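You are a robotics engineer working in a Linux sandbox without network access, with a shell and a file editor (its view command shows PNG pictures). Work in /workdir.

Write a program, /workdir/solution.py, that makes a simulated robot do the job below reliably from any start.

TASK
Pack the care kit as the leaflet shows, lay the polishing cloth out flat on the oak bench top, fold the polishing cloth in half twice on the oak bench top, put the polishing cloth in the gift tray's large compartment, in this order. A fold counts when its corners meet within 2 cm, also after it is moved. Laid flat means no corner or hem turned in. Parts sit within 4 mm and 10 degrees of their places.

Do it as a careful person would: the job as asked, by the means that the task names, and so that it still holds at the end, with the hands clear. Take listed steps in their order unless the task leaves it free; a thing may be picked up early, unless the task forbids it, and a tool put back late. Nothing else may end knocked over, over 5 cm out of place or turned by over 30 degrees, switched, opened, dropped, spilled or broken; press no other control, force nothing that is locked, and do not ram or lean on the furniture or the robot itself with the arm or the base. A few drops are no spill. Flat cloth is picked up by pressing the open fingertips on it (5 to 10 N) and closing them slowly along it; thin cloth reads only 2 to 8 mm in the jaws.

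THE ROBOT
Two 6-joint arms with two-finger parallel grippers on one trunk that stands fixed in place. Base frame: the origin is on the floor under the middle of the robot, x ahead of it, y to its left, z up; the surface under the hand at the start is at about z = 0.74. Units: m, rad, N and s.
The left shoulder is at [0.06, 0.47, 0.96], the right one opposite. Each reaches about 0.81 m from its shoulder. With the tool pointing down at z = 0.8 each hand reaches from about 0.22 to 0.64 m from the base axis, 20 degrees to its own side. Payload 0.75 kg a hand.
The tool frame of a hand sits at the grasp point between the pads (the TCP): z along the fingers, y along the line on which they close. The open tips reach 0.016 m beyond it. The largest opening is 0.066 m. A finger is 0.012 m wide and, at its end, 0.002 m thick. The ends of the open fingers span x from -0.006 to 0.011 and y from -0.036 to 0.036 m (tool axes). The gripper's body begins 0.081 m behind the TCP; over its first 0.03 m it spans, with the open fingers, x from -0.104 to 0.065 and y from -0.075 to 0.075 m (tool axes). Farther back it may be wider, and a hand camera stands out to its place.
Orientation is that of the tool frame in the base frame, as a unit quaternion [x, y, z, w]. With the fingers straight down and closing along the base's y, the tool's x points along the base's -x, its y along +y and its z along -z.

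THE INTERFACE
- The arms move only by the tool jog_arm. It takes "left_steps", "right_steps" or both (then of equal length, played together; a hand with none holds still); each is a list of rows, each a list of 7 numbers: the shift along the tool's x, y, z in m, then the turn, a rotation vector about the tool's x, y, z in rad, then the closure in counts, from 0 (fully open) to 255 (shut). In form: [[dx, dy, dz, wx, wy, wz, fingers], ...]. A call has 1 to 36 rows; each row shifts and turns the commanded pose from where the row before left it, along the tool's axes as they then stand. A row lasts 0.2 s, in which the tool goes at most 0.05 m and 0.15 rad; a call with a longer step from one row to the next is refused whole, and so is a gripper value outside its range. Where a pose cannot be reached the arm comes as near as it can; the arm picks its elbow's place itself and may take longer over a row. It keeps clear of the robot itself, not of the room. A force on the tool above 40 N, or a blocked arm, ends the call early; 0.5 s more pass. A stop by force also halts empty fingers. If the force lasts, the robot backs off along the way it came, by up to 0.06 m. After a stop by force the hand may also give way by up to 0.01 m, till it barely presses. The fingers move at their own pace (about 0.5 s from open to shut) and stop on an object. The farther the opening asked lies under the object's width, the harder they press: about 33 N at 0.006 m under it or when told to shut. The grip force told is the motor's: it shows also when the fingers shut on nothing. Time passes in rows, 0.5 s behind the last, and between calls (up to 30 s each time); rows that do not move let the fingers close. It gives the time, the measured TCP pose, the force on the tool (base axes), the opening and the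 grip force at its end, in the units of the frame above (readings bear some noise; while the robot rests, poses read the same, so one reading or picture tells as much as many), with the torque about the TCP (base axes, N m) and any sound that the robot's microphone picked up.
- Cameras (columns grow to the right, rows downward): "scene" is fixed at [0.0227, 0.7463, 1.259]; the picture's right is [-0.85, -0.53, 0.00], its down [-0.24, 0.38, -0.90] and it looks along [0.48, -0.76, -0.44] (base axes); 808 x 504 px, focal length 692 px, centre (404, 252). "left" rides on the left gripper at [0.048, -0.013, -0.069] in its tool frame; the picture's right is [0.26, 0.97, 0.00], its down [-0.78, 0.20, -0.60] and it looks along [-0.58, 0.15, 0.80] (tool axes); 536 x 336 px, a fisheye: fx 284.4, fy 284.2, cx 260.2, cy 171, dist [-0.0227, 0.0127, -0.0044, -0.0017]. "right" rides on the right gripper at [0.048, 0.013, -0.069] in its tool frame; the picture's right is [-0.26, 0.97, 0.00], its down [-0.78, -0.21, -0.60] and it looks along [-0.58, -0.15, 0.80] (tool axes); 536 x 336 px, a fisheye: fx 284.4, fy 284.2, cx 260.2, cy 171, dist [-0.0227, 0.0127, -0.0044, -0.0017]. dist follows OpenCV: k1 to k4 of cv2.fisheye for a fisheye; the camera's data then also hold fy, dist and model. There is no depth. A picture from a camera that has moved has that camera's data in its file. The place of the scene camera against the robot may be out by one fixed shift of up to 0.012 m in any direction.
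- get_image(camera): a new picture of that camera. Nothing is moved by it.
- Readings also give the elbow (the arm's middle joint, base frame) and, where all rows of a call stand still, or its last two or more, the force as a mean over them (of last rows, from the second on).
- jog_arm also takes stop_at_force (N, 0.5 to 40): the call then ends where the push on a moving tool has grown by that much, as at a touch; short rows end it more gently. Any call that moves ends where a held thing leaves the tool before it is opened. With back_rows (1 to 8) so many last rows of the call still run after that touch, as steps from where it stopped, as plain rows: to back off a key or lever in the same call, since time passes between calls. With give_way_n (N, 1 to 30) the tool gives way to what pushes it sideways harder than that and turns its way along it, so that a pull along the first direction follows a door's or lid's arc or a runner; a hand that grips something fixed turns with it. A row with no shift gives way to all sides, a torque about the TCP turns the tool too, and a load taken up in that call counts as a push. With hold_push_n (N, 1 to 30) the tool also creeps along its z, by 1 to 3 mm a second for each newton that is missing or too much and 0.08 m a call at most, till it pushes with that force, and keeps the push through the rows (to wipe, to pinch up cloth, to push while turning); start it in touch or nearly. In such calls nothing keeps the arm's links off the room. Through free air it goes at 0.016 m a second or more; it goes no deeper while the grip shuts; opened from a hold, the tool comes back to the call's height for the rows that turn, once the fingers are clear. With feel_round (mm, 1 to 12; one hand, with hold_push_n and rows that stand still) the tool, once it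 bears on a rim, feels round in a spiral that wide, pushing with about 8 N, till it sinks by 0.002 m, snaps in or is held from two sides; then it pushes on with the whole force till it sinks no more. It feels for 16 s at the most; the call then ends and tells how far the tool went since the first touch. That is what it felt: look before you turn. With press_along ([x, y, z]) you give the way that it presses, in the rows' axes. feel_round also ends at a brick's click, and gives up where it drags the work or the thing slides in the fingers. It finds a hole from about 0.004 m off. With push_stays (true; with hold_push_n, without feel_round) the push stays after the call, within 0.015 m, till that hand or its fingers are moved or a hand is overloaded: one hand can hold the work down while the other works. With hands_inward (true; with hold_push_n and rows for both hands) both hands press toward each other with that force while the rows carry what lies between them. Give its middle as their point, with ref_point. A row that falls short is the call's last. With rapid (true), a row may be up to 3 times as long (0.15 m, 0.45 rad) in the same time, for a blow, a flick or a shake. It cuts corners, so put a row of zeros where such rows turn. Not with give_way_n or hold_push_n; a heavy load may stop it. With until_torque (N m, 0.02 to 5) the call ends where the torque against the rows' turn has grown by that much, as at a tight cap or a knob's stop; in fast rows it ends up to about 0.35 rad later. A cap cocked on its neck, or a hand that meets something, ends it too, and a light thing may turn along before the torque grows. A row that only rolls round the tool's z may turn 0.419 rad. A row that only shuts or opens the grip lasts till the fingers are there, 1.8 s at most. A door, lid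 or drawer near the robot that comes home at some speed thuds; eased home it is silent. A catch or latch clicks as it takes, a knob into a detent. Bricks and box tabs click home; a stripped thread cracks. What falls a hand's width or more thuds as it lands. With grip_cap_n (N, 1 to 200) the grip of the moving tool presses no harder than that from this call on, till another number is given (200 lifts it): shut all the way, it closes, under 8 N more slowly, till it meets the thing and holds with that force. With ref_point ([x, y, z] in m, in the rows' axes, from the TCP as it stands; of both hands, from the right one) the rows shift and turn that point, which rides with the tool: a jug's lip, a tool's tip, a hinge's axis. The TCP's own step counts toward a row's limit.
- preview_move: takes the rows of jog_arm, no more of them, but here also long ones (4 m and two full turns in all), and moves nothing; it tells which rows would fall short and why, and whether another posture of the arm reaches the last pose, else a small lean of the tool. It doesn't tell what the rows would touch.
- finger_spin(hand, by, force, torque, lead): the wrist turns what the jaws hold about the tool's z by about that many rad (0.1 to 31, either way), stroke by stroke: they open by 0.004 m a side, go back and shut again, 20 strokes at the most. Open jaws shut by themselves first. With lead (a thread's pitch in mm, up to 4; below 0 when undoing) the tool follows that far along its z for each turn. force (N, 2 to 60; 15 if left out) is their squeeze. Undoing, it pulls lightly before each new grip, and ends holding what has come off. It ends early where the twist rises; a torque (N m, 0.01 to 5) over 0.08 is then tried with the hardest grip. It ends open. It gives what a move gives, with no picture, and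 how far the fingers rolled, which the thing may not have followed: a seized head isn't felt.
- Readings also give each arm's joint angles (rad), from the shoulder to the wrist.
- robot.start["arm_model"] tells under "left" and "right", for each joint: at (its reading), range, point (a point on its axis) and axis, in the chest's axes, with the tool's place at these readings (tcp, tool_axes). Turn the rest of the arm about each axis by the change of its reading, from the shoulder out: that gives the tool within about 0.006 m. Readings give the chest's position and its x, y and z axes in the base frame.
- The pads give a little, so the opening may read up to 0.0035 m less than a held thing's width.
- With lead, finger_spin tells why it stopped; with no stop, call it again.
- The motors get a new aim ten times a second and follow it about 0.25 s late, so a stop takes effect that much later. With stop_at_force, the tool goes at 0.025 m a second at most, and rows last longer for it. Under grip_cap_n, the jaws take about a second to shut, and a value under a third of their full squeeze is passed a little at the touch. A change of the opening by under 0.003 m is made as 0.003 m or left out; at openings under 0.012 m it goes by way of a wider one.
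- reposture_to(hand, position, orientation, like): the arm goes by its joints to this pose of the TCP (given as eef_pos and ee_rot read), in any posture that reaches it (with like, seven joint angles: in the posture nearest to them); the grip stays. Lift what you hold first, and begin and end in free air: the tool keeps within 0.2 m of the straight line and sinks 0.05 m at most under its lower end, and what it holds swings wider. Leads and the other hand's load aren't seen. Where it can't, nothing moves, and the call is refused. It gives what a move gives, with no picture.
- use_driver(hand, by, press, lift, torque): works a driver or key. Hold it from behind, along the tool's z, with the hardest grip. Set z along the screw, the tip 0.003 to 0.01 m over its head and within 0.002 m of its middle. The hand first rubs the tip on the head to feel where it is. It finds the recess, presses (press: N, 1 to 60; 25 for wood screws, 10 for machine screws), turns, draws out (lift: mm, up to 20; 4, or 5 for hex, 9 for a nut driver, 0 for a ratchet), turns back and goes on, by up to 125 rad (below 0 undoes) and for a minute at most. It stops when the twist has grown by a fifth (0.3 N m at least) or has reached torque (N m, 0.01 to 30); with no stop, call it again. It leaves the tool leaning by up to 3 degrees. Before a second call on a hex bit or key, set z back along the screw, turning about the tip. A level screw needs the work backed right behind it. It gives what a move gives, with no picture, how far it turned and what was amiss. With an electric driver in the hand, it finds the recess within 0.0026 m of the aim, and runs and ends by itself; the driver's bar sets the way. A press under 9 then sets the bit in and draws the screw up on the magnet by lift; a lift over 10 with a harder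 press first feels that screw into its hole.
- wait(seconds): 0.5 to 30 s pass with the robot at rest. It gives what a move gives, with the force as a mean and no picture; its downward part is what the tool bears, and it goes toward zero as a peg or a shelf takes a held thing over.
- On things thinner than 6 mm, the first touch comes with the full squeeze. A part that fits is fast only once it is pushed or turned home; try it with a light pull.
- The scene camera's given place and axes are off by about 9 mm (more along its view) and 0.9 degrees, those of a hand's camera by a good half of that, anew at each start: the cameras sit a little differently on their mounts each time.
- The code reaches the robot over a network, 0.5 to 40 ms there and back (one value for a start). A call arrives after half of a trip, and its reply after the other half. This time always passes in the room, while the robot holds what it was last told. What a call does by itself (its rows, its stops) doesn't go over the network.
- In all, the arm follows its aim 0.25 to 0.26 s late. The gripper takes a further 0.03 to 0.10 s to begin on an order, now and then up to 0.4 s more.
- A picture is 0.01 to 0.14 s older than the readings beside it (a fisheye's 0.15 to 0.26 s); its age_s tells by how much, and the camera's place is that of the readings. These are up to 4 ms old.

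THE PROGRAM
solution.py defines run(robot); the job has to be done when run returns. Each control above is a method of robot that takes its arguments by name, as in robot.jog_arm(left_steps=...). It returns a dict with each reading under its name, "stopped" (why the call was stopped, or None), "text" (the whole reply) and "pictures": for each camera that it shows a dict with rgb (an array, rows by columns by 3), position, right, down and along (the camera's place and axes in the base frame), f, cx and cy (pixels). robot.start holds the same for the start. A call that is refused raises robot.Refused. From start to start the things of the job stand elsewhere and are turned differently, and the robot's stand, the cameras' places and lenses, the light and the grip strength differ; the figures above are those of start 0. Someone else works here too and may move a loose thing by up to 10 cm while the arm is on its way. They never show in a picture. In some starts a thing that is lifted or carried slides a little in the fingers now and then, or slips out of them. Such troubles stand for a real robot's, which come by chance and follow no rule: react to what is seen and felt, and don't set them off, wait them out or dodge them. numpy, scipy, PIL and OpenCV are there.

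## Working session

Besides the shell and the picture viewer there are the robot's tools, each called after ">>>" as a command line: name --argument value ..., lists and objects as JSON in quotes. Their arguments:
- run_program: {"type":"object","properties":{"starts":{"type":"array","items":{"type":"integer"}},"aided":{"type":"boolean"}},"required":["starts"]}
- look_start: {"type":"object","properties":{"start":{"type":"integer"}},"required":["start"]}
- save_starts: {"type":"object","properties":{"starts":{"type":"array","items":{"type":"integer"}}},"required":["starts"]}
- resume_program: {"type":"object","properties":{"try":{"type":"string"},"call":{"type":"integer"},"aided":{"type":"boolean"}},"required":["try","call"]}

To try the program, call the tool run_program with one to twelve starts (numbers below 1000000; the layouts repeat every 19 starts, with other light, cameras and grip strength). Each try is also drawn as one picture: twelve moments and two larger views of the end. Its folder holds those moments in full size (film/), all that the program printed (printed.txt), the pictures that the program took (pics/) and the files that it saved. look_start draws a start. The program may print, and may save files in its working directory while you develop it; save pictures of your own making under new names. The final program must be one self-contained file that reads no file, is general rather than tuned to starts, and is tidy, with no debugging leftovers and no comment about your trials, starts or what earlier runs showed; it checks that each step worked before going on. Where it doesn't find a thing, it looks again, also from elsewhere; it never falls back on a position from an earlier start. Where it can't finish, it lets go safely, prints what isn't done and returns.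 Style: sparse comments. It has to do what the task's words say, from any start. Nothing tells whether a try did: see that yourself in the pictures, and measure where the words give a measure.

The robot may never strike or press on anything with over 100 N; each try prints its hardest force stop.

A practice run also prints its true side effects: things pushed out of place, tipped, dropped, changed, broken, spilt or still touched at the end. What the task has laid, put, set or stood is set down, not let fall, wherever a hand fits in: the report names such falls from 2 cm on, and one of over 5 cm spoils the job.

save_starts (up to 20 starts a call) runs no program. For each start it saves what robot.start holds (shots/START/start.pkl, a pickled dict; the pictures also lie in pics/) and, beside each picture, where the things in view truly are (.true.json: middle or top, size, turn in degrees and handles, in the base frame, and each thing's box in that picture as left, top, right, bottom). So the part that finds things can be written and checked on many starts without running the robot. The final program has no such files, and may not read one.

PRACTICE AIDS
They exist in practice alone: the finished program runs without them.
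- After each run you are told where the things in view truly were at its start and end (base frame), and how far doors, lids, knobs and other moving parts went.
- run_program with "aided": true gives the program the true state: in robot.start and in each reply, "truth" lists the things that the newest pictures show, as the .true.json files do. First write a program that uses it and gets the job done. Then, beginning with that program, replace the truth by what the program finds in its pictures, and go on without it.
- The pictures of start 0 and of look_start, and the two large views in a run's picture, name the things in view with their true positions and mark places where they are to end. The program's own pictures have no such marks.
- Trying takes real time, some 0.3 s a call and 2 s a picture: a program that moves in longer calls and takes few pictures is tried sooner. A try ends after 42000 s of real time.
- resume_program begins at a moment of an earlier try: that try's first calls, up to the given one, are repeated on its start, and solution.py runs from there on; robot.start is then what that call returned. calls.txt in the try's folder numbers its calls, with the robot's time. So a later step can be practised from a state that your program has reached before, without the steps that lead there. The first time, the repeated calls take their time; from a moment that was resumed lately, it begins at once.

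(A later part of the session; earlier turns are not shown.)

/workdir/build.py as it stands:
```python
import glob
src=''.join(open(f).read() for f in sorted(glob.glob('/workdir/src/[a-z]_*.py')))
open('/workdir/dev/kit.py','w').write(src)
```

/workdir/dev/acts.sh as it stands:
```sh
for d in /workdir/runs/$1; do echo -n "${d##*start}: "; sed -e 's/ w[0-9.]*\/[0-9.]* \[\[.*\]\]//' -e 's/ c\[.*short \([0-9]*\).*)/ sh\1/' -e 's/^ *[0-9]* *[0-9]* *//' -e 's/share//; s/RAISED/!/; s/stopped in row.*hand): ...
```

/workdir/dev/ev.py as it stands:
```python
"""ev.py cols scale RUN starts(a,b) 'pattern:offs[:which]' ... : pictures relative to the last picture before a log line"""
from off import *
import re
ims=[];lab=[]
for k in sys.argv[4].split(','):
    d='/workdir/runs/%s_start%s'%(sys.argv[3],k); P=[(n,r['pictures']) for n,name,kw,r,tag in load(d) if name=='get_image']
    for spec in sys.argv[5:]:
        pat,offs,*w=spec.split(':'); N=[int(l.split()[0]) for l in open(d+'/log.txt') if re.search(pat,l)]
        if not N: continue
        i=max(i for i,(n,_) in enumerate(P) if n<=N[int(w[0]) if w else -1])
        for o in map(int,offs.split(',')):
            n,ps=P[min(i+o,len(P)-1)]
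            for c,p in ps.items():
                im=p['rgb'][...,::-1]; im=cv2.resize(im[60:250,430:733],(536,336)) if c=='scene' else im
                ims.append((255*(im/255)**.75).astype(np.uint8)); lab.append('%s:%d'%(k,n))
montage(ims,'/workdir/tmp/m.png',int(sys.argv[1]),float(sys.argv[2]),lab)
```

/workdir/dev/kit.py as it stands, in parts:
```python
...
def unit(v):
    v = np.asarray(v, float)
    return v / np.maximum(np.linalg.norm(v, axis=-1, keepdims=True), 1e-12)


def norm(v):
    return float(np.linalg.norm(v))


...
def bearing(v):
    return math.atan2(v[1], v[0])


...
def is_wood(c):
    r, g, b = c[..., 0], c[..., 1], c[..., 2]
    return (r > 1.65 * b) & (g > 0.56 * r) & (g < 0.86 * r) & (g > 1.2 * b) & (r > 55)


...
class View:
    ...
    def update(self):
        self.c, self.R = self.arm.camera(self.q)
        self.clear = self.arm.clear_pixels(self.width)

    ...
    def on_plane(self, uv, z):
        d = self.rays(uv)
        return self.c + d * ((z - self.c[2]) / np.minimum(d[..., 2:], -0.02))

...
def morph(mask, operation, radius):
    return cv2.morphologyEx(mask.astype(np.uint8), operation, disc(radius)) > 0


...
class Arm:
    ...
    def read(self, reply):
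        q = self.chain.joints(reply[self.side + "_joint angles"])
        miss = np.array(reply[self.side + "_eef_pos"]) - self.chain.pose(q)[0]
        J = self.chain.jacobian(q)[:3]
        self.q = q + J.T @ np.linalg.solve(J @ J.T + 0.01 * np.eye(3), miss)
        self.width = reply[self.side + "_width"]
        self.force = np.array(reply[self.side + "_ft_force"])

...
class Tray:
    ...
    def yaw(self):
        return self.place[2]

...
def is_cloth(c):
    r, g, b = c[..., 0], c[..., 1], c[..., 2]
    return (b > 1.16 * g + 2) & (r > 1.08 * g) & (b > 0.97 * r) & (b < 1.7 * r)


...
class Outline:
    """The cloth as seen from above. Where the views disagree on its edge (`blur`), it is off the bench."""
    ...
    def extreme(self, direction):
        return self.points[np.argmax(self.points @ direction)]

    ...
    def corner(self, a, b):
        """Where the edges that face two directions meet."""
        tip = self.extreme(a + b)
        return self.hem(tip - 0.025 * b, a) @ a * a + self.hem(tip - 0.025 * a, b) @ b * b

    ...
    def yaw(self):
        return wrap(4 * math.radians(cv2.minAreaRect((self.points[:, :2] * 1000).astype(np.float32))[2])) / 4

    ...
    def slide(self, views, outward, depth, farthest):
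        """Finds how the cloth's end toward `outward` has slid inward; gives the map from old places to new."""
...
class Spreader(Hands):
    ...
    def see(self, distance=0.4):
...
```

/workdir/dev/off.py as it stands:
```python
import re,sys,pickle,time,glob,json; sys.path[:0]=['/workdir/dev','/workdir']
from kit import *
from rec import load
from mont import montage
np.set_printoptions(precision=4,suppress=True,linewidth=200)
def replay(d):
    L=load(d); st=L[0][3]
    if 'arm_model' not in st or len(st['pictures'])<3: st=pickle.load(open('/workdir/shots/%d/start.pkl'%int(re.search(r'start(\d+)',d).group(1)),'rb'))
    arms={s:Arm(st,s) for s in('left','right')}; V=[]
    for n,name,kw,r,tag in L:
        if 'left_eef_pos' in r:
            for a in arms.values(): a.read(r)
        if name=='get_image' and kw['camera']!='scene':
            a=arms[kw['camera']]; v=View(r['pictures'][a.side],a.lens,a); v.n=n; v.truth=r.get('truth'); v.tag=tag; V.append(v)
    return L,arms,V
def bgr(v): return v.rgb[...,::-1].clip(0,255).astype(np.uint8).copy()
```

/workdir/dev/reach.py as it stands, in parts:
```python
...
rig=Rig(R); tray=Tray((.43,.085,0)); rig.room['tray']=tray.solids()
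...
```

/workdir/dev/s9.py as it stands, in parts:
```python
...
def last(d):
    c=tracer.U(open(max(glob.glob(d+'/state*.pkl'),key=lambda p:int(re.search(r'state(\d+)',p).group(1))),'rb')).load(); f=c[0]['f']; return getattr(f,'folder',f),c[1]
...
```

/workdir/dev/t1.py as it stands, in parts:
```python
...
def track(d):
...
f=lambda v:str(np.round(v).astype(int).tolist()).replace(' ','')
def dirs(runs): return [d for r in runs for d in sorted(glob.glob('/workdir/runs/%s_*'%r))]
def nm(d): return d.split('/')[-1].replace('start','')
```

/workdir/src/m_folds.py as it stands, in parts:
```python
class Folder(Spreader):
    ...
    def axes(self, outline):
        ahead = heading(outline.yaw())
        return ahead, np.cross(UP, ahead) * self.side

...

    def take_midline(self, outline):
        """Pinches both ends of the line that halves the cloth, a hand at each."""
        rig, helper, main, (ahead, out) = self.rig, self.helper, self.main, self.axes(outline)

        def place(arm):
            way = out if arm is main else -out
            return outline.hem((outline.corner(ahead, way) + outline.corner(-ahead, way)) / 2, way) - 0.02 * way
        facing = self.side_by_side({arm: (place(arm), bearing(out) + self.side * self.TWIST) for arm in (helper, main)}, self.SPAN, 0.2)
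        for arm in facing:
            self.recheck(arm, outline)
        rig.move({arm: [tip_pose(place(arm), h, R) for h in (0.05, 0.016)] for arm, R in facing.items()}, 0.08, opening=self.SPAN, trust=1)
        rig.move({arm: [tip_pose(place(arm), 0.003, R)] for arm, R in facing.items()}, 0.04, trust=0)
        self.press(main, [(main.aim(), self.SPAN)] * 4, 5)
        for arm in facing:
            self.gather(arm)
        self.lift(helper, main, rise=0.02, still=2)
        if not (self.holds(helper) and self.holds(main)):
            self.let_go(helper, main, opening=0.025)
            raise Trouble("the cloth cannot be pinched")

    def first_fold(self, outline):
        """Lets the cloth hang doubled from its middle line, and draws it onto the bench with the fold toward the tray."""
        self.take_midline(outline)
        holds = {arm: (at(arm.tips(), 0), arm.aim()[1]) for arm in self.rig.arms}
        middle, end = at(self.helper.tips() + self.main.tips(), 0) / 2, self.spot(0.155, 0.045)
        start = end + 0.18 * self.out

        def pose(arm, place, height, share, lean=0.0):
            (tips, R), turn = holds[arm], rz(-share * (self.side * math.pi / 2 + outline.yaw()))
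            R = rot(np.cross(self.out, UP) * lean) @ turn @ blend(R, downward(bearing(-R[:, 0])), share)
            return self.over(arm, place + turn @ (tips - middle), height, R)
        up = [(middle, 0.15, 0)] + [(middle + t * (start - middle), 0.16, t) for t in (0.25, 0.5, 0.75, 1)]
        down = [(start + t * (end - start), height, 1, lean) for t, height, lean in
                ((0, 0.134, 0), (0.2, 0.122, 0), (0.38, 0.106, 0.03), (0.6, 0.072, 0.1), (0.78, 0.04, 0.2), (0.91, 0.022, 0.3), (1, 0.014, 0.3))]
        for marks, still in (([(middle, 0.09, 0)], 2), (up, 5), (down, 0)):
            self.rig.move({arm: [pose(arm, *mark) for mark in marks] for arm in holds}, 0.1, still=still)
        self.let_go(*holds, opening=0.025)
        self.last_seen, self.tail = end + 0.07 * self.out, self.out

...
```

```bash
cd /workdir/dev; python3 ev.py 4 .75 113 2,9,5,1,8,17 'pinched$:0:0' 'release \[:0:0'; cat > u4.py <<'EOF'
"""F1 stages at the right (far) end and left end: corner - tips"""
from t1 import *
for d in dirs(sys.argv[1:]):
    X=track(d); G=[i for i,x in enumerate(X) if x['tag']=='first_fold' and X[i-1]['tag']=='take_midline']
    for i in G:
        a=X[i-1]; S=[x for x in X[i:i+8] if x['tag']=='first_fold' and x['name']=='jog_arm']
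        if len(S)<5: continue
        c=a['c']; q=np.argsort(c[:,0]); n=sorted(q[:2],key=lambda i:-c[i,1]); fa=sorted(q[2:],key=lambda i:-c[i,1]); j=1
        g=lambda x,k:f((x['c']-x['tips'][j]*[1,1,k])[[n[j],fa[j]]]).replace('],[',' ').strip('[]').ljust(24)
        print(nm(d).ljust(7),n+fa,g(a,0),g(S[0],0),g(S[1],1),g(S[2],0),'%.1f'%S[1]['w'][j])
EOF
python3 u4.py 111 112 113
```

```text
111_0   [np.int64(2), np.int64(3), np.int64(1), np.int64(0)] -115,-28,7 118,-24,1     -68,-30,4 69,-25,1       21,-18,-124 23,1,-130    25,-121,9 21,-127,1      2.7
111_10  [np.int64(2), np.int64(3), np.int64(1), np.int64(0)] -110,-27,4 126,-26,1     -62,-30,1 74,-28,1       24,-13,-126 23,10,-129   22,-121,5 20,-121,1      2.6
111_11  [np.int64(2), np.int64(3), np.int64(1), np.int64(0)] -121,-28,3 108,-36,1     -72,-34,1 67,-34,1       32,-4,-117 31,1,-121     29,-121,2 35,-95,1       1.7
111_12  [np.int64(2), np.int64(3), np.int64(1), np.int64(0)] -115,-24,7 118,-30,1     -69,-27,3 70,-29,1       20,-19,-125 23,2,-131    23,-119,10 24,-120,1     2.2
111_13  [np.int64(2), np.int64(3), np.int64(1), np.int64(0)] -116,-25,4 120,-30,1     -69,-27,1 64,-29,1       26,-13,-124 26,3,-129    30,-118,4 25,-121,1      2.3
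111_14  [np.int64(2), np.int64(3), np.int64(1), np.int64(0)] -118,-24,5 114,-36,1     -72,-27,1 61,-33,1       21,-15,-123 24,10,-127   23,-120,8 24,-121,1      2.5
111_15  [np.int64(2), np.int64(3), np.int64(1), np.int64(0)] -113,-26,2 120,-24,1     -65,-27,1 66,-25,1       22,-12,-125 23,10,-127   25,-118,3 23,-120,1      2.7
111_16  [np.int64(2), np.int64(3), np.int64(1), np.int64(0)] -112,-21,8 121,-28,1     -68,-23,4 70,-29,1       22,-18,-123 23,6,-129    27,-116,8 25,-117,1      1.9
111_17  [np.int64(2), np.int64(3), np.int64(1), np.int64(0)] -111,-28,3 121,-35,1     -63,-29,1 67,-32,1       26,-7,-122 31,5,-129     31,-115,5 31,-121,1      2.0
111_3   [np.int64(2), np.int64(3), np.int64(1), np.int64(0)] -110,-27,5 119,-37,1     -63,-29,1 69,-34,1       25,-7,-121 29,10,-128    26,-119,6 28,-123,1      2.2
111_4   [np.int64(2), np.int64(3), np.int64(1), np.int64(0)] -114,-26,5 119,-28,3     -66,-28,3 67,-28,2       19,-13,-126 23,9,-129    21,-118,7 20,-124,1      2.7
111_7   [np.int64(1), np.int64(2), np.int64(0), np.int64(3)] -116,-20,1 108,-14,1     -75,-18,1 47,-16,1       16,-8,-127 13,10,-110    18,-119,1 13,-101,1      2.2
112_100 [np.int64(2), np.int64(3), np.int64(1), np.int64(0)] -88,-30,9 111,-44,1      -35,-31,5 37,-41,1       26,-30,-104 29,-14,-127  31,-92,11 21,-120,1      2.0
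112_101 [np.int64(2), np.int64(3), np.int64(1), np.int64(0)] -118,-23,7 118,-30,1     -69,-26,5 65,-31,1       14,-14,-127 23,3,-131    21,-119,8 26,-123,1      2.0
112_102 [np.int64(2), np.int64(3), np.int64(1), np.int64(0)] -117,-27,1 116,-28,1     -73,-27,1 62,-27,1       19,-12,-122 21,-12,-129  15,-121,8 18,-120,8      2.0
112_103 [np.int64(2), np.int64(3), np.int64(1), np.int64(0)] -115,-25,7 117,-27,1     -64,-26,3 59,-25,1       20,-7,-123 23,7,-128     25,-113,8 19,-118,1      2.2
112_104 [np.int64(2), np.int64(3), np.int64(1), np.int64(0)] -112,-20,8 123,-35,1     -65,-27,4 71,-34,1       24,-19,-125 27,2,-129    27,-121,9 27,-121,1      2.1
112_105 [np.int64(2), np.int64(3), np.int64(1), np.int64(0)] -116,-20,6 118,-30,1     -69,-22,4 65,-26,1       16,-11,-125 22,9,-131    19,-114,8 22,-119,1      2.1
113_1   [np.int64(2), np.int64(3), np.int64(1), np.int64(0)] -114,-20,6 118,-22,1     -68,-23,2 67,-22,1       13,-14,-126 14,-7,-131   19,-119,8 16,-122,1      2.4
113_11  [np.int64(2), np.int64(3), np.int64(1), np.int64(0)] -113,-12,6 121,-18,1     -67,-13,5 68,-17,1       9,-15,-124 14,5,-130     16,-117,10 17,-121,1     2.8
113_15  [np.int64(2), np.int64(3), np.int64(1), np.int64(0)] -112,-23,8 120,-15,1     -66,-23,6 66,-18,1       15,-11,-124 16,4,-130    21,-118,10 19,-120,2     2.1
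113_16  [np.int64(2), np.int64(3), np.int64(1), np.int64(0)] -111,-16,10 122,-23,1    -65,-18,7 75,-23,1       12,-16,-125 19,11,-130   18,-117,12 22,-116,1     2.2
113_17  [np.int64(2), np.int64(3), np.int64(1), np.int64(0)] -111,-15,5 121,-23,1     -62,-20,2 66,-22,1       15,-5,-123 18,2,-129     22,-116,7 18,-122,2      2.7
113_18  [np.int64(2), np.int64(3), np.int64(1), np.int64(0)] -118,-17,3 118,-20,1     -69,-16,2 65,-21,1       6,-19,-126 14,-2,-131    13,-120,5 17,-121,1      2.1
113_2   [np.int64(2), np.int64(3), np.int64(1), np.int64(0)] -114,-13,8 117,-26,1     -69,-16,5 60,-23,1       15,-20,-123 17,2,-130    10,-119,10 6,-123,2      2.3
113_2   [np.int64(2), np.int64(3), np.int64(1), np.int64(0)] -112,-13,7 120,-19,1     -67,-13,5 66,-16,1       12,-12,-125 18,6,-131    7,-121,9 9,-121,2        2.0
113_5   [np.int64(2), np.int64(3), np.int64(1), np.int64(0)] -114,-20,5 121,-25,1     -72,-20,2 75,-21,1       15,-21,-125 21,-13,-131  14,-124,6 18,-121,2      2.2
113_6   [np.int64(2), np.int64(3), np.int64(1), np.int64(0)] -109,-7,1 112,-27,13     -62,-11,1 72,-24,10      4,-5,-120 19,6,-126      10,-116,3 20,-121,1      2.3
113_8   [np.int64(2), np.int64(3), np.int64(1), np.int64(0)] -113,-16,2 121,-25,1     -66,-18,1 70,-21,1       17,-6,-122 20,-6,-128    19,-117,3 19,-118,1      2.2
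113_9   [np.int64(3), np.int64(0), np.int64(2), np.int64(1)] -120,-28,1 108,-24,1     -77,-29,1 65,-25,1       21,-6,-126 19,11,-119    24,-124,1 18,-112,1      2.2
```

View /workdir/tmp/m.png

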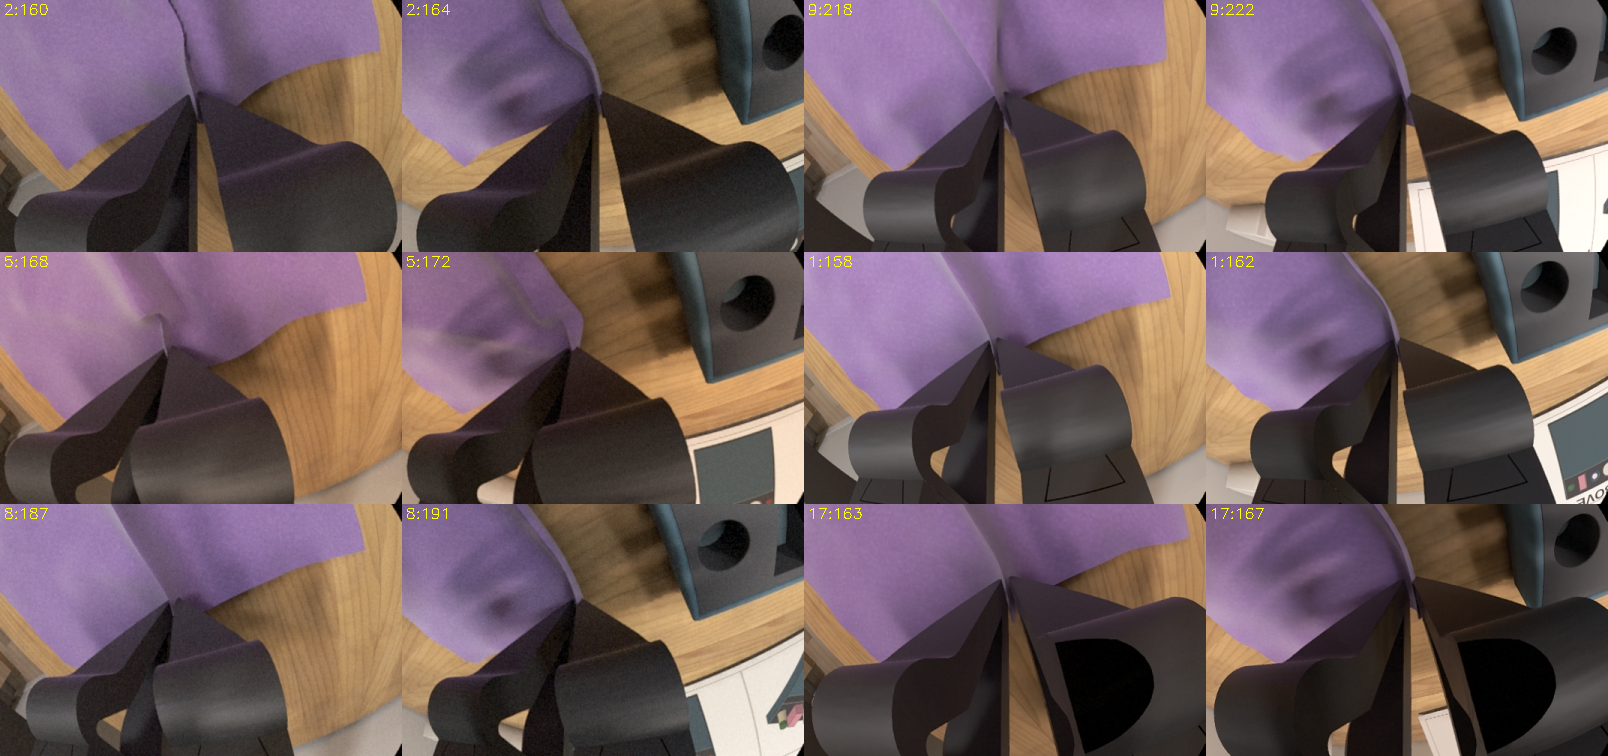

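```bash
cd /workdir/dev; grep -h "stopped\|RAISED" ../runs/1[01][0-9]_*/log.txt | sed 's/^ *[0-9]* *[0-9]* *//; s/@[0-9]*//' | cut -c1-110 | sort | uniq -c | sort -rn | head -40; for r in 113_start6 113_start9 111_start7 111_start16; do echo $r; grep -E "stopped|RAISED|draw_out|pinch " ../runs/$r/log.txt | head -8 | cut -c1-200; done
```

```text
     53 take_fold RAISED Trouble('a pose is out of reach')
     52 stow RAISED Trouble('a pose is out of reach')
     28 spread RAISED SystemError('time')
     23 set_down RAISED Trouble('the gem wash bottle cannot be set down')
     17 advance RAISED Trouble('the gem wash bottle cannot be set down')
      8 take_fold RAISED Trouble('the hand has no room at the cloth')
      8 stow RAISED Trouble('the hand has no room at the cloth')
      7 spread RAISED SystemError('done')
      7 open_out RAISED SystemError('done')
      6 stopped stopped in row 3 (right hand): the held thing left the tool; the commanded pose is now the measured 
      6 stopped an arm has not got to its goal
      6 open_out RAISED SystemError('time')
      4 take_hem RAISED Trouble('the cloth has moved')
      4 second_fold RAISED Trouble("the cloth's far hem is out of sight")
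      4 open_out RAISED Trouble('the cloth has moved')
      4 finish RAISED Trouble("the cloth's folds do not come out even")
      4 finish RAISED SystemError('time')
      3 take_hem RAISED Trouble("the cloth's hem is not where it was")
      3 second_fold RAISED Stopped('an arm has not got to its goal')
      3 open_out RAISED Trouble("the cloth's hem is not where it was")
      2 take_midline RAISED Trouble('the cloth cannot be pinched')
      2 take_hem RAISED Trouble('the hand has no room at the cloth')
      2 take_end RAISED Stopped('an arm has not got to its goal')
      2 stopped stopped in row 5 (left hand): the held thing left the tool; the commanded pose is now the measured o
      2 stopped stopped in row 3 (left hand): the held thing left the tool; the commanded pose is now the measured o
      2 pack RAISED Trouble('the gem wash bottle cannot be set down')
      2 pack RAISED Trouble('not in its pocket: silver dip jar')
      2 open_out RAISED Trouble('the hand has no room at the cloth')
      2 first_fold RAISED Trouble('the cloth cannot be pinched')
      1 take_hem RAISED Trouble('a pose is out of reach')
      1 take_hem RAISED Stopped('stopped in row 3 (left hand): the held thing left the tool; the commanded pose is now
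      1 take_hem RAISED Stopped('an arm has not got to its goal')
      1 take_end RAISED Trouble('a pose is out of reach')
      1 take_end RAISED Stopped('stopped in row 5 (right hand): the force on the tool passed its limit at 47 N (the re
      1 take RAISED Trouble('the fingers have missed the rouge stick')
      1 take RAISED Stopped('stopped in row 5 (left hand): the held thing left the tool; the commanded pose is now the
      1 stopped stopped in row 9 (right hand): the held thing left the tool; the commanded pose is now the measured 
      1 stopped stopped in row 7 (left hand): the held thing left the tool; the commanded pose is now the measured o
      1 stopped stopped in row 5 (right hand): the force on the tool passed its limit at 47 N (the readings are from
      1 stopped stopped in row 4 (left hand): the held thing left the tool; the commanded pose is now the measured o
113_start6
  29   59     pinch right True 3.1 [-69, 21, -24]
  34   78    draw_out@11  [437, -512] 1 w65.9/65.9 [[420,-207,1],[389,-100,1],[369,-298,2],[499,-304,1]] 0.34
 110  210      pinch left True 2.3 [-27, 15, -6]
 118  225      pinch right True 1.2 [8, -13, 9]
 120  234        stopped stopped in row 9 (right hand): the held thing left the tool; the commanded pose is now the measured 
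 120  234     lay@118 RAISED Stopped('stopped in row 9 (right hand): the held thing left the tool; the commanded pose is now the measured o
 120  234    open_out@58 RAISED Stopped('stopped in row 9 (right hand): the held thing left the tool; the commanded pose is now the measured o
 141  274      pinch left True 2.0 [3, 30, 0]
113_start9
  31   61     pinch right True 3.4 [-75, 27, -24]
  38   80    draw_out@11  [437, -508] -0 w66.1/66.1 [[418,-198,1],[382,-102,1],[403,-310,1],[478,-299,1]] 0.30
  72  144      pinch right True 2.5 [33, -4, -19]
 145  271      pinch left True 2.5 [-18, 2, -9]
 153  286      pinch right True 1.7 [-2, -18, -13]
 321  608    take_fold@319 RAISED Trouble('the hand has no room at the cloth')
 321  608   stow@315 RAISED Trouble('the hand has no room at the cloth')
 334  629    take_fold@332 RAISED Trouble('the hand has no room at the cloth')
111_start7
  27   56    pinch right True 3.4 [-69, 21, -24]
  34   76   draw_out@7  [446, -516] -0 w66.0/65.7 [[440,-210,1],[386,-87,4],[450,-296,1],[533,-297,1]] 0.37
 102  205     pinch left True 1.5 [1, 14, 7]
 110  217     pinch right True 1.9 [55, 60, -21]
 139  274     pinch left True 2.2 [2, 22, 15]
 147  288     pinch right True 2.8 [11, -20, -23]
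111_start16
  27   61    pinch right True 3.1 [-70, 29, -26]
  34   82   draw_out@7  [445, -515] -0 w66.0/66.0 [[434,-255,1],[391,-180,4],[389,-338,1],[511,-329,2]] 0.34
  80  176     pinch left True 2.6 [-6, 12, 3]
  88  190     pinch right True 2.2 [1, -10, 14]
 188  394  second_fold@158 RAISED Trouble("the cloth's far hem is out of sight")
 221  462     pinch left True 1.7 [-8, 26, -6]
 228  473     pinch right True 1.9 [14, -18, 12]
 246  511  spread@196 RAISED SystemError('time')
```

```bash
cd /workdir/dev; python3 ../build.py; cat > u5.py <<'EOF'
"""F2 perception vs truth: corner before, after slide, in release picture; tracking error"""
from off import *
import t1,copy
from s9 import last
from t1 import f as F
rows=[]
for d in t1.dirs(sys.argv[1:]):
    X=t1.track(d); S=[x for x in X if x['tag']=='second_fold' and x['name']=='jog_arm']
    if len(S)<5: continue
    f,off=last(d); L,arms,V=replay(d)
    for x in f.rig.arms: arms[x.side].errors=x.errors
    a=S[-3]; vs=[v for v in V if v.n<=a['n']+1]; see=[v for v in vs if v.tag=='see'][-3:]; sf=[v for v in vs if v.tag=='second_fold']
    for v in see+sf: v.update()
    o=Outline(see); ahead,out=f.axes(o); corner=o.corner(ahead,out); hem=unit(o.corner(ahead,-out)-corner)
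    c0=[x for x in X if x['n']==see[-1].n][0]['c']; far=np.argsort(c0[:,0])[2:]; T=lambda c:np.array([c[far,0].max(),c[far,1].min()])
    mv=o.slide(sf[-3:-1],ahead,.07,.23); c1=[x for x in X if x['n']==sf[-2].n][0]['c']
    inset=.033 if '111' in d else .026
    aim=mv(corner+inset*hem-.023*ahead)
    r=Outline(sf[-1:]); m2=o.slide(sf[-1:],ahead,.07,.23)
    row=[1000*corner[:2]-T(c0),1000*mv(corner)[:2]-T(c1),T(a['c'])-T(c1),a['tips'][1][:2]-1000*aim[:2],1000*r.corner(ahead,out)[:2]-T(a['c']),1000*r.extreme(ahead+out)[:2]-T(a['c']),1000*m2(corner)[:2]-T(a['c'])]
    rows.append(row); print(t1.nm(d).ljust(7),*[F(v).ljust(9) for v in row],'%.2f %.2f'%(o.yaw(),bearing(mv(corner+ahead)-mv(corner))))
print('        before    slide     moved     track     corner    tip       slide2')
for o in (np.mean,np.std): print('       ',*[str(np.round(v,1).tolist()).replace(' ','').ljust(9) for v in o(rows,0)])
EOF
time python3 u5.py 111 113
```

```text
Traceback (most recent call last):
  File "/workdir/dev/u5.py", line 20, in <module>
    row=[1000*corner[:2]-T(c0),1000*mv(corner)[:2]-T(c1),T(a['c'])-T(c1),a['tips'][1][:2]-1000*aim[:2],1000*r.corner(ahead,out)[:2]-T(a['c']),1000*r.extreme(ahead+out)[:2]-T(a['c']),1000*m2(corner)[:2]-T(a['c'])]
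                                                                                                            ~~~~~~~~^^^^^^^^^^^
  File "/workdir/dev/kit.py", line 1674, in corner
    tip = self.extreme(a + b)
  File "/workdir/dev/kit.py", line 1650, in extreme
    return self.points[np.argmax(self.points @ direction)]
           ^^^^^^^^^^^
AttributeError: 'Outline' object has no attribute 'points'

real	0m1.566s
user	0m1.569s
sys	0m0.221s
```

```bash
cd /workdir; sed -n 1,200p src/b_view.py | grep -v "^$" | sed -n 1,125p; grep -n "^def \|^class " src/a_geom.py; sed -n 1,40p src/f_survey.py
```

```text
class Lens:
    """Maps between pixels and directions in a camera's axes."""
    def __init__(self, picture):
        self.f = np.array([picture["f"], picture.get("fy", picture["f"])], float)
        self.centre = np.array([picture["cx"], picture["cy"]], float)
        self.dist = np.array(picture["dist"], float) if picture.get("model") == "fisheye" else None
        self.shape = np.shape(picture["rgb"])[:2]
        self.grid = self.rays(np.dstack(np.meshgrid(np.arange(self.shape[1]), np.arange(self.shape[0]))))
    def stretch(self, theta):
        t, k = np.minimum(theta, 1.3) ** 2, self.dist
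        return 1 + t * (k[0] + t * (k[1] + t * (k[2] + t * k[3])))
    def pixels(self, points):
        if self.dist is None:
            return points[..., :2] / np.maximum(points[..., 2:], 1e-3) * self.f + self.centre
        r = np.maximum(np.hypot(points[..., 0], points[..., 1]), 1e-9)
        theta = np.arctan2(r, points[..., 2])
        return points[..., :2] * (theta * self.stretch(theta) / r)[..., None] * self.f + self.centre
    def rays(self, pixels):
        m = (np.asarray(pixels, float) - self.centre) / self.f
        r = np.maximum(np.linalg.norm(m, axis=-1, keepdims=True), 1e-9)
        theta = np.arctan(r) if self.dist is None else r
        if self.dist is not None:
            for _ in range(6):
                theta = r / self.stretch(theta)
        return np.concatenate([m / r * np.sin(theta), np.cos(theta)], -1)
def sample(image, uv, mode=cv2.INTER_LINEAR):
    """The image's values at any array of pixel places."""
    flat = np.asarray(uv, np.float32).reshape(-1, 2)
    padded = np.vstack([flat, np.zeros((1024 - len(flat) % 1024, 2), np.float32)])
    values = cv2.remap(image, padded.reshape(-1, 1024, 2), None, mode)
    return values.reshape((-1,) + image.shape[2:])[:len(flat)].reshape(np.shape(uv)[:-1] + image.shape[2:])
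def is_wood(c):
    r, g, b = c[..., 0], c[..., 1], c[..., 2]
    return (r > 1.65 * b) & (g > 0.56 * r) & (g < 0.86 * r) & (g > 1.2 * b) & (r > 55)
def is_tray(c):
    r, g, b = c[..., 0], c[..., 1], c[..., 2]
    return (b > 1.15 * r + 3) & (b > 1.0 * g) & (b < 1.4 * g) & (g > 1.1 * r) & (r > 0.42 * b)
def finger_section(width, side, depth):
    """The corners of a finger's cross-section at a depth from its tip, in tool axes."""
    near, far = 0.0084 + 0.208 * depth, -0.0013 - 0.345 * depth
    inner, outer = width / 2 - 0.0004 + 0.095 * depth, width / 2 + 0.0013 + 0.4 * depth
    return np.array([[x, side * y, TIP - depth] for x in (near, far) for y in (inner, outer)])
def finger_edges(width):
    """Points, directions and outward normals along the fingers' outline as their camera sees it."""
    rows = []
    for side in (-1, 1):
        tip, back = finger_section(width, side, 0.0), finger_section(width, side, 0.03)
        for a, b, out, count in ((tip[1], back[1], [1, side, 0], 14), (tip[2], back[2], [-0.3, -side, 0], 14),
                                 (tip[0], tip[2], [0, -side, 0.3], 6)):
            rows += [(a + (b - a) * t, b - a, out) for t in np.linspace(0.12, 0.88, count)]
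    return tuple(np.array(rows, float).transpose(1, 0, 2))
class View:
    """A picture with the best known pose of the camera that took it."""
    def __init__(self, picture, lens, arm=None):
        self.lens, self.arm = lens, arm
        self.rgb = np.asarray(picture["rgb"], np.float32)
        if arm is None:
            self.c = np.array(picture["position"], float)
            self.R = np.column_stack([picture[k] for k in ("right", "down", "along")])
            self.rgb = self.rgb * self.gains(np.ones(3, np.float32))
            self.clear = np.ones(lens.shape, np.uint8)
        else:
            self.q, self.width = arm.q.copy(), arm.width
            arm.gains = self.gains(arm.gains)
            self.rgb = self.rgb * arm.gains
            self.update()
    def gains(self, before):
        """Channel gains that give the bench its usual colour."""
        coarse = self.rgb[::4, ::4]
        wood = coarse[is_wood(coarse * before) & (coarse[..., 0] > 90)]
        if len(wood) < 400:
            return before
        level = np.percentile(wood[:, 0], 70)
        return (np.array([175, 125, 76]) / np.median(wood / wood[:, :1], 0) / level).astype(np.float32)
    def update(self):
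        self.c, self.R = self.arm.camera(self.q)
        self.clear = self.arm.clear_pixels(self.width)
    def pixels(self, points, pose=None):
        c, R = pose or (self.c, self.R)
        return self.lens.pixels((np.asarray(points) - c) @ R)
    def rays(self, uv):
        return self.lens.rays(uv) @ self.R.T
    def on_plane(self, uv, z):
        d = self.rays(uv)
        return self.c + d * ((z - self.c[2]) / np.minimum(d[..., 2:], -0.02))
    def sees(self, points, screens=()):
        """Which points are in the picture, and hidden neither by the fingers nor by the given solids."""
        seen = sample(self.clear, self.pixels(points), cv2.INTER_NEAREST) > 0
        if screens:
            sight = points[:, None] + unit(self.c - points)[:, None] * np.geomspace(0.003, 0.12, 24)[:, None]
            for solid in screens:
                seen &= solid.gaps(sight.reshape(-1, 3)).reshape(sight.shape[:2]).min(1) > 0
        return seen
    def normals(self, points, along, outward, pose=None):
        uv = self.pixels(points, pose)
        t = unit(self.pixels(points + 1e-4 * unit(along), pose) - uv)
        n = np.stack([-t[..., 1], t[..., 0]], -1)
        out = self.pixels(points + 1e-4 * unit(outward), pose) - uv
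        return uv, n * np.sign((out * n).sum(-1, keepdims=True))
    def find_edges(self, uv, n, reach, level, accept, clear=None):
        """Looks along each normal for a change of colour that `level` rates highly; gives which were found, and where."""
        steps = np.arange(-reach - 3, reach + 3.1, 0.5)
        places = uv[:, None] + n[:, None] * steps[:, None]
        colours = sample(self.rgb, places, cv2.INTER_CUBIC)
        free = sample(self.clear if clear is None else clear, places, cv2.INTER_NEAREST) > 0
        rise, steps = level(colours[:, 8:-4] - colours[:, 4:-8]), steps[6:-6]
        good = accept(colours[:, 1:-11], colours[:, 11:-1], rise) & free[:, 1:-11] & free[:, 11:-1]
        good &= (rise >= np.roll(rise, 1, 1)) & (rise > np.roll(rise, -1, 1))
        good[:, [0, -1]] = False
        k = np.argmax(good * rise * np.exp(-(steps / reach) ** 2), 1).clip(1, len(steps) - 2)
        i = np.arange(len(k))
        a, b, c = rise[i, k - 1], rise[i, k], rise[i, k + 1]
        shift = steps[k] + 0.25 * (a - c) / np.minimum(a - 2 * b + c, -1e-3)
        return good[i, k], uv + n * shift[:, None]
def fit_motion(views, matches, about, spread, scale):
    """The shift and the turn about a place that best bring model points onto the edges found for them."""
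    slopes, misses = [], []
    for view, (points, uv, n) in zip(views, matches):
        here = view.pixels(points)
        slope = np.column_stack([((view.pixels(points + step) - here) * n).sum(1) / 1e-4 for step in 1e-4 * np.eye(3)])
        slopes.append(np.hstack([slope, np.cross(points - about, slope)]) * spread)
        misses.append(((uv - here) * n).sum(1))
    J, r, x = np.vstack(slopes), np.concatenate(misses), np.zeros(6)
    for widen in (4, 3, 2, 1.5, 1, 1, 1):
        weighted = J.T / ((widen * scale) ** 2 + (r - J @ x) ** 2)
20:def unit(v):
25:def norm(v):
29:def wrap(a):
33:def rot(v):
37:def rotvec(R):
41:def rx(a):
46:def ry(a):
51:def rz(a):
56:def heading(a):
60:def bearing(v):
64:def at(xy, z):
68:def angle(a, b):
72:def swing(a, b):
77:def downward(yaw, lean=0.0, toward=None):
83:def blend(R0, R1, share):
87:class Solid:
99:def walls(centre, yaw, half, height, thickness):
105:class Chain:


def is_cloth(c):
    r, g, b = c[..., 0], c[..., 1], c[..., 2]
    return (b > 1.16 * g + 2) & (r > 1.08 * g) & (b > 0.97 * r) & (b < 1.7 * r)


def is_pale(c):
    return (c.min(-1) > 70) & (c.min(-1) > 0.68 * c.max(-1)) & (c[..., 0] > 0.97 * c[..., 2])


def viewpoint(rig, arm, target, distance, toward, slant, yaw=None, ray=(-0.35, 0.0, 0.94)):
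    """Joint angles from which the hand's camera looks at a target, slanted toward a bearing, or nearly so."""
    options = []
    for relax in (0, 0.15, 0.3, 0.45, 0.6, 0.9):
        sight = heading(toward) * math.sin(slant) - UP * math.cos(slant)
        sight = sight + relax * unit(at(target - arm.chain.shoulder, 0))
        for turn in np.arange(-3, 3.1, 0.25):
            R = swing(downward(turn) @ ray, sight) @ downward(turn)
            q = arm.solve(arm.facing(target, distance, R, ray), R, 0.005)
            if q is not None and abs(q[3]) < 1.4 and q[4] > 0.25:
                options.append((8 * relax + (np.abs(q - arm.goal).max() if yaw is None else 2 * abs(wrap(turn - yaw))), q))
    options.sort(key=lambda option: option[0])
    return next((q for _, q in options if rig.arm_gap(arm, q, OPEN) > 0.025 and rig.apart(arm, q) > 0.025), None)


def inspect(rig, arm, target, distance, ways):
    """Pictures of a target from those of the given bearings and slants that the arm can manage."""
    views = []
    for way in ways:
        with contextlib.suppress(Trouble):
            rig.go(arm, viewpoint(rig, arm, target, distance, *way), OPEN, alone=False, still=1)
            views.append(rig.look(arm))
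    return views


def sweep(rig, ahead):
    """Pictures of the whole bench from high up."""
    views = []
    for aside, leans in ((0.2, (-0.12, 0.25, 0.6)), (0.46, (0.6, 0.25, -0.12))):
```

```bash
cd /workdir/dev; python3 - <<'EOF'
s=open('u5.py').read()
s=s.replace("r=Outline(sf[-1:]); ","v=sf[-1]; ys,xs=np.nonzero(morph(is_cloth(v.rgb),cv2.MORPH_OPEN,1)&morph(is_wood(v.rgb),cv2.MORPH_DILATE,3)&(v.clear>0)); P=v.on_plane(np.c_[xs,ys],.742); P=P[np.linalg.norm(P[:,:2]-mv(corner)[:2],axis=1)<.03]; P=P if len(P) else np.zeros((1,3)); ")
s=s.replace("1000*r.corner(ahead,out)[:2]","1000*np.array([P[:,0].max(),P[:,1].min()])").replace("1000*r.extreme(ahead+out)[:2]","1000*P[np.argmax(P@(ahead+out))][:2]")
open('u5.py','w').write(s)
EOF
time python3 u5.py 111 113
```

```text
111_0   [1,3]     [-1,4]    [2,1]     [-1,1]    [-5,3]    [-5,4]    [-6,4]    -0.01 -0.25
111_10  [-6,-2]   [-8,0]    [-3,2]    [0,0]     [-6,2]    [-6,2]    [-10,4]   0.01 -0.15
111_11  [-11,-2]  [-18,1]   [1,1]     [0,2]     [-21,1]   [-21,1]   [-19,0]   0.01 -0.26
111_12  [0,-1]    [-1,6]    [-1,0]    [-2,3]    [-1,2]    [-1,2]    [-7,3]    -0.02 -0.27
111_13  [-6,1]    [-6,4]    [0,1]     [-1,0]    [0,0]     [-4,0]    [-6,5]    -0.01 -0.30
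111_14  [-2,1]    [-2,3]    [0,1]     [1,-1]    [3,2]     [3,2]     [-2,4]    0.00 -0.23
111_15  [-2,-2]   [-2,4]    [-2,-3]   [1,3]     [0,1]     [0,1]     [-5,1]    -0.02 -0.24Traceback (most recent call last):
  File "/workdir/dev/u5.py", line 19, in <module>
    v=sf[-1]; ys,xs=np.nonzero(morph(is_cloth(v.rgb),cv2.MORPH_OPEN,1)&morph(is_wood(v.rgb),cv2.MORPH_DILATE,3)&(v.clear>0)); P=v.on_plane(np.c_[xs,ys],.742); P=P[np.linalg.norm(P[:,:2]-mv(corner)[:2],axis=1)<.03]; P=P if len(P) else np.zeros((1,3)); m2=o.slide(sf[-1:],ahead,.07,.23)
                                                                                                                                                                                                                                                              ~~~~~~~^^^^^^^^^^^^^^^^^^^^^^^
  File "/workdir/dev/kit.py", line 1753, in slide
    raise Trouble("the cloth's far hem is out of sight")
kit.Trouble: the cloth's far hem is out of sight

real	0m9.273s
user	0m9.315s
sys	0m0.579s
```

```bash
cd /workdir/dev; sed -i 's/m2=o.slide(sf\[-1:\],ahead,.07,.23)/m2=mv; im=bgr(v); [cv2.circle(im,tuple(v.pixels(c\/1000+[0,0,.74]).astype(int).tolist()),2,(0,255,0) if i in far else (0,0,255),-1) for i,c in enumerate(a["c"])]; cv2.circle(im,tuple(v.pixels(at(mv(corner),.742)).astype(int).tolist()),3,(255,255,0),1); ims.append(im[:180,100:420]); labs.append(t1.nm(d))/; s/^rows=\[\]/rows=[];ims=[];labs=[]/' u5.py; echo "montage(ims,'/workdir/tmp/m.png',5,1,labs)" >> u5.py; python3 u5.py 111 113 | tail -16
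```

```text
111_3   [-4,-2]   [-7,-2]   [1,1]     [-4,1]    [1,3]     [-2,3]    [-8,-3]   0.00 -0.33
111_4   [2,2]     [-1,5]    [-1,0]    [1,1]     [-1,1]    [-1,1]    [0,5]     -0.01 -0.24
111_7   [-3,-3]   [-4,-3]   [0,0]     [-1,2]    [-31,3]   [-31,3]   [-4,-3]   0.02 -0.12
113_1   [1,2]     [-1,1]    [1,0]     [-1,2]    [-7,3]    [-7,3]    [-2,1]    -0.00 -0.24
113_11  [0,-1]    [-2,5]    [-1,1]    [-1,0]    [-5,1]    [-5,1]    [-1,4]    -0.01 -0.24
113_15  [0,0]     [-2,6]    [-4,0]    [-1,1]    [-5,2]    [-5,2]    [2,6]     -0.02 -0.27
113_16  [-5,-2]   [-6,8]    [0,0]     [0,2]     [-7,3]    [-7,3]    [-6,8]    -0.03 -0.32
113_17  [-3,0]    [-4,-1]   [0,1]     [1,1]     [-429,234] [-429,234] [-4,-2]   0.00 -0.21
113_18  [-1,1]    [0,6]     [-1,0]    [-1,1]    [5,2]     [-3,2]    [1,6]     0.00 -0.22
113_5   [-5,-4]   [-6,-5]   [2,1]     [-2,1]    [-431,246] [-431,246] [-8,-6]   0.02 -0.19
113_6   [-1,-1]   [-3,-6]   [1,0]     [-2,2]    [-404,230] [-404,230] [-4,-6]   -0.00 -0.15
113_8   [-4,-2]   [-4,2]    [0,0]     [-1,0]    [2,3]     [0,5]     [-4,2]    -0.01 -0.23
113_9   [-2,0]    [-3,-1]   [1,3]     [-1,0]    [0,1]     [0,1]     [-4,-4]   -0.00 -0.28
        before    slide     moved     track     corner    tip       slide2
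        [-2.7,-0.5] [-4.1,1.9] [-0.2,0.5] [-0.9,1.2] [-84.0,46.0] [-85.0,46.2] [-3.9,1.4]
        [3.0,1.8] [3.7,3.7] [1.5,1.1] [1.3,1.0] [164.2,91.0] [163.7,90.9] [4.2,4.2]
```

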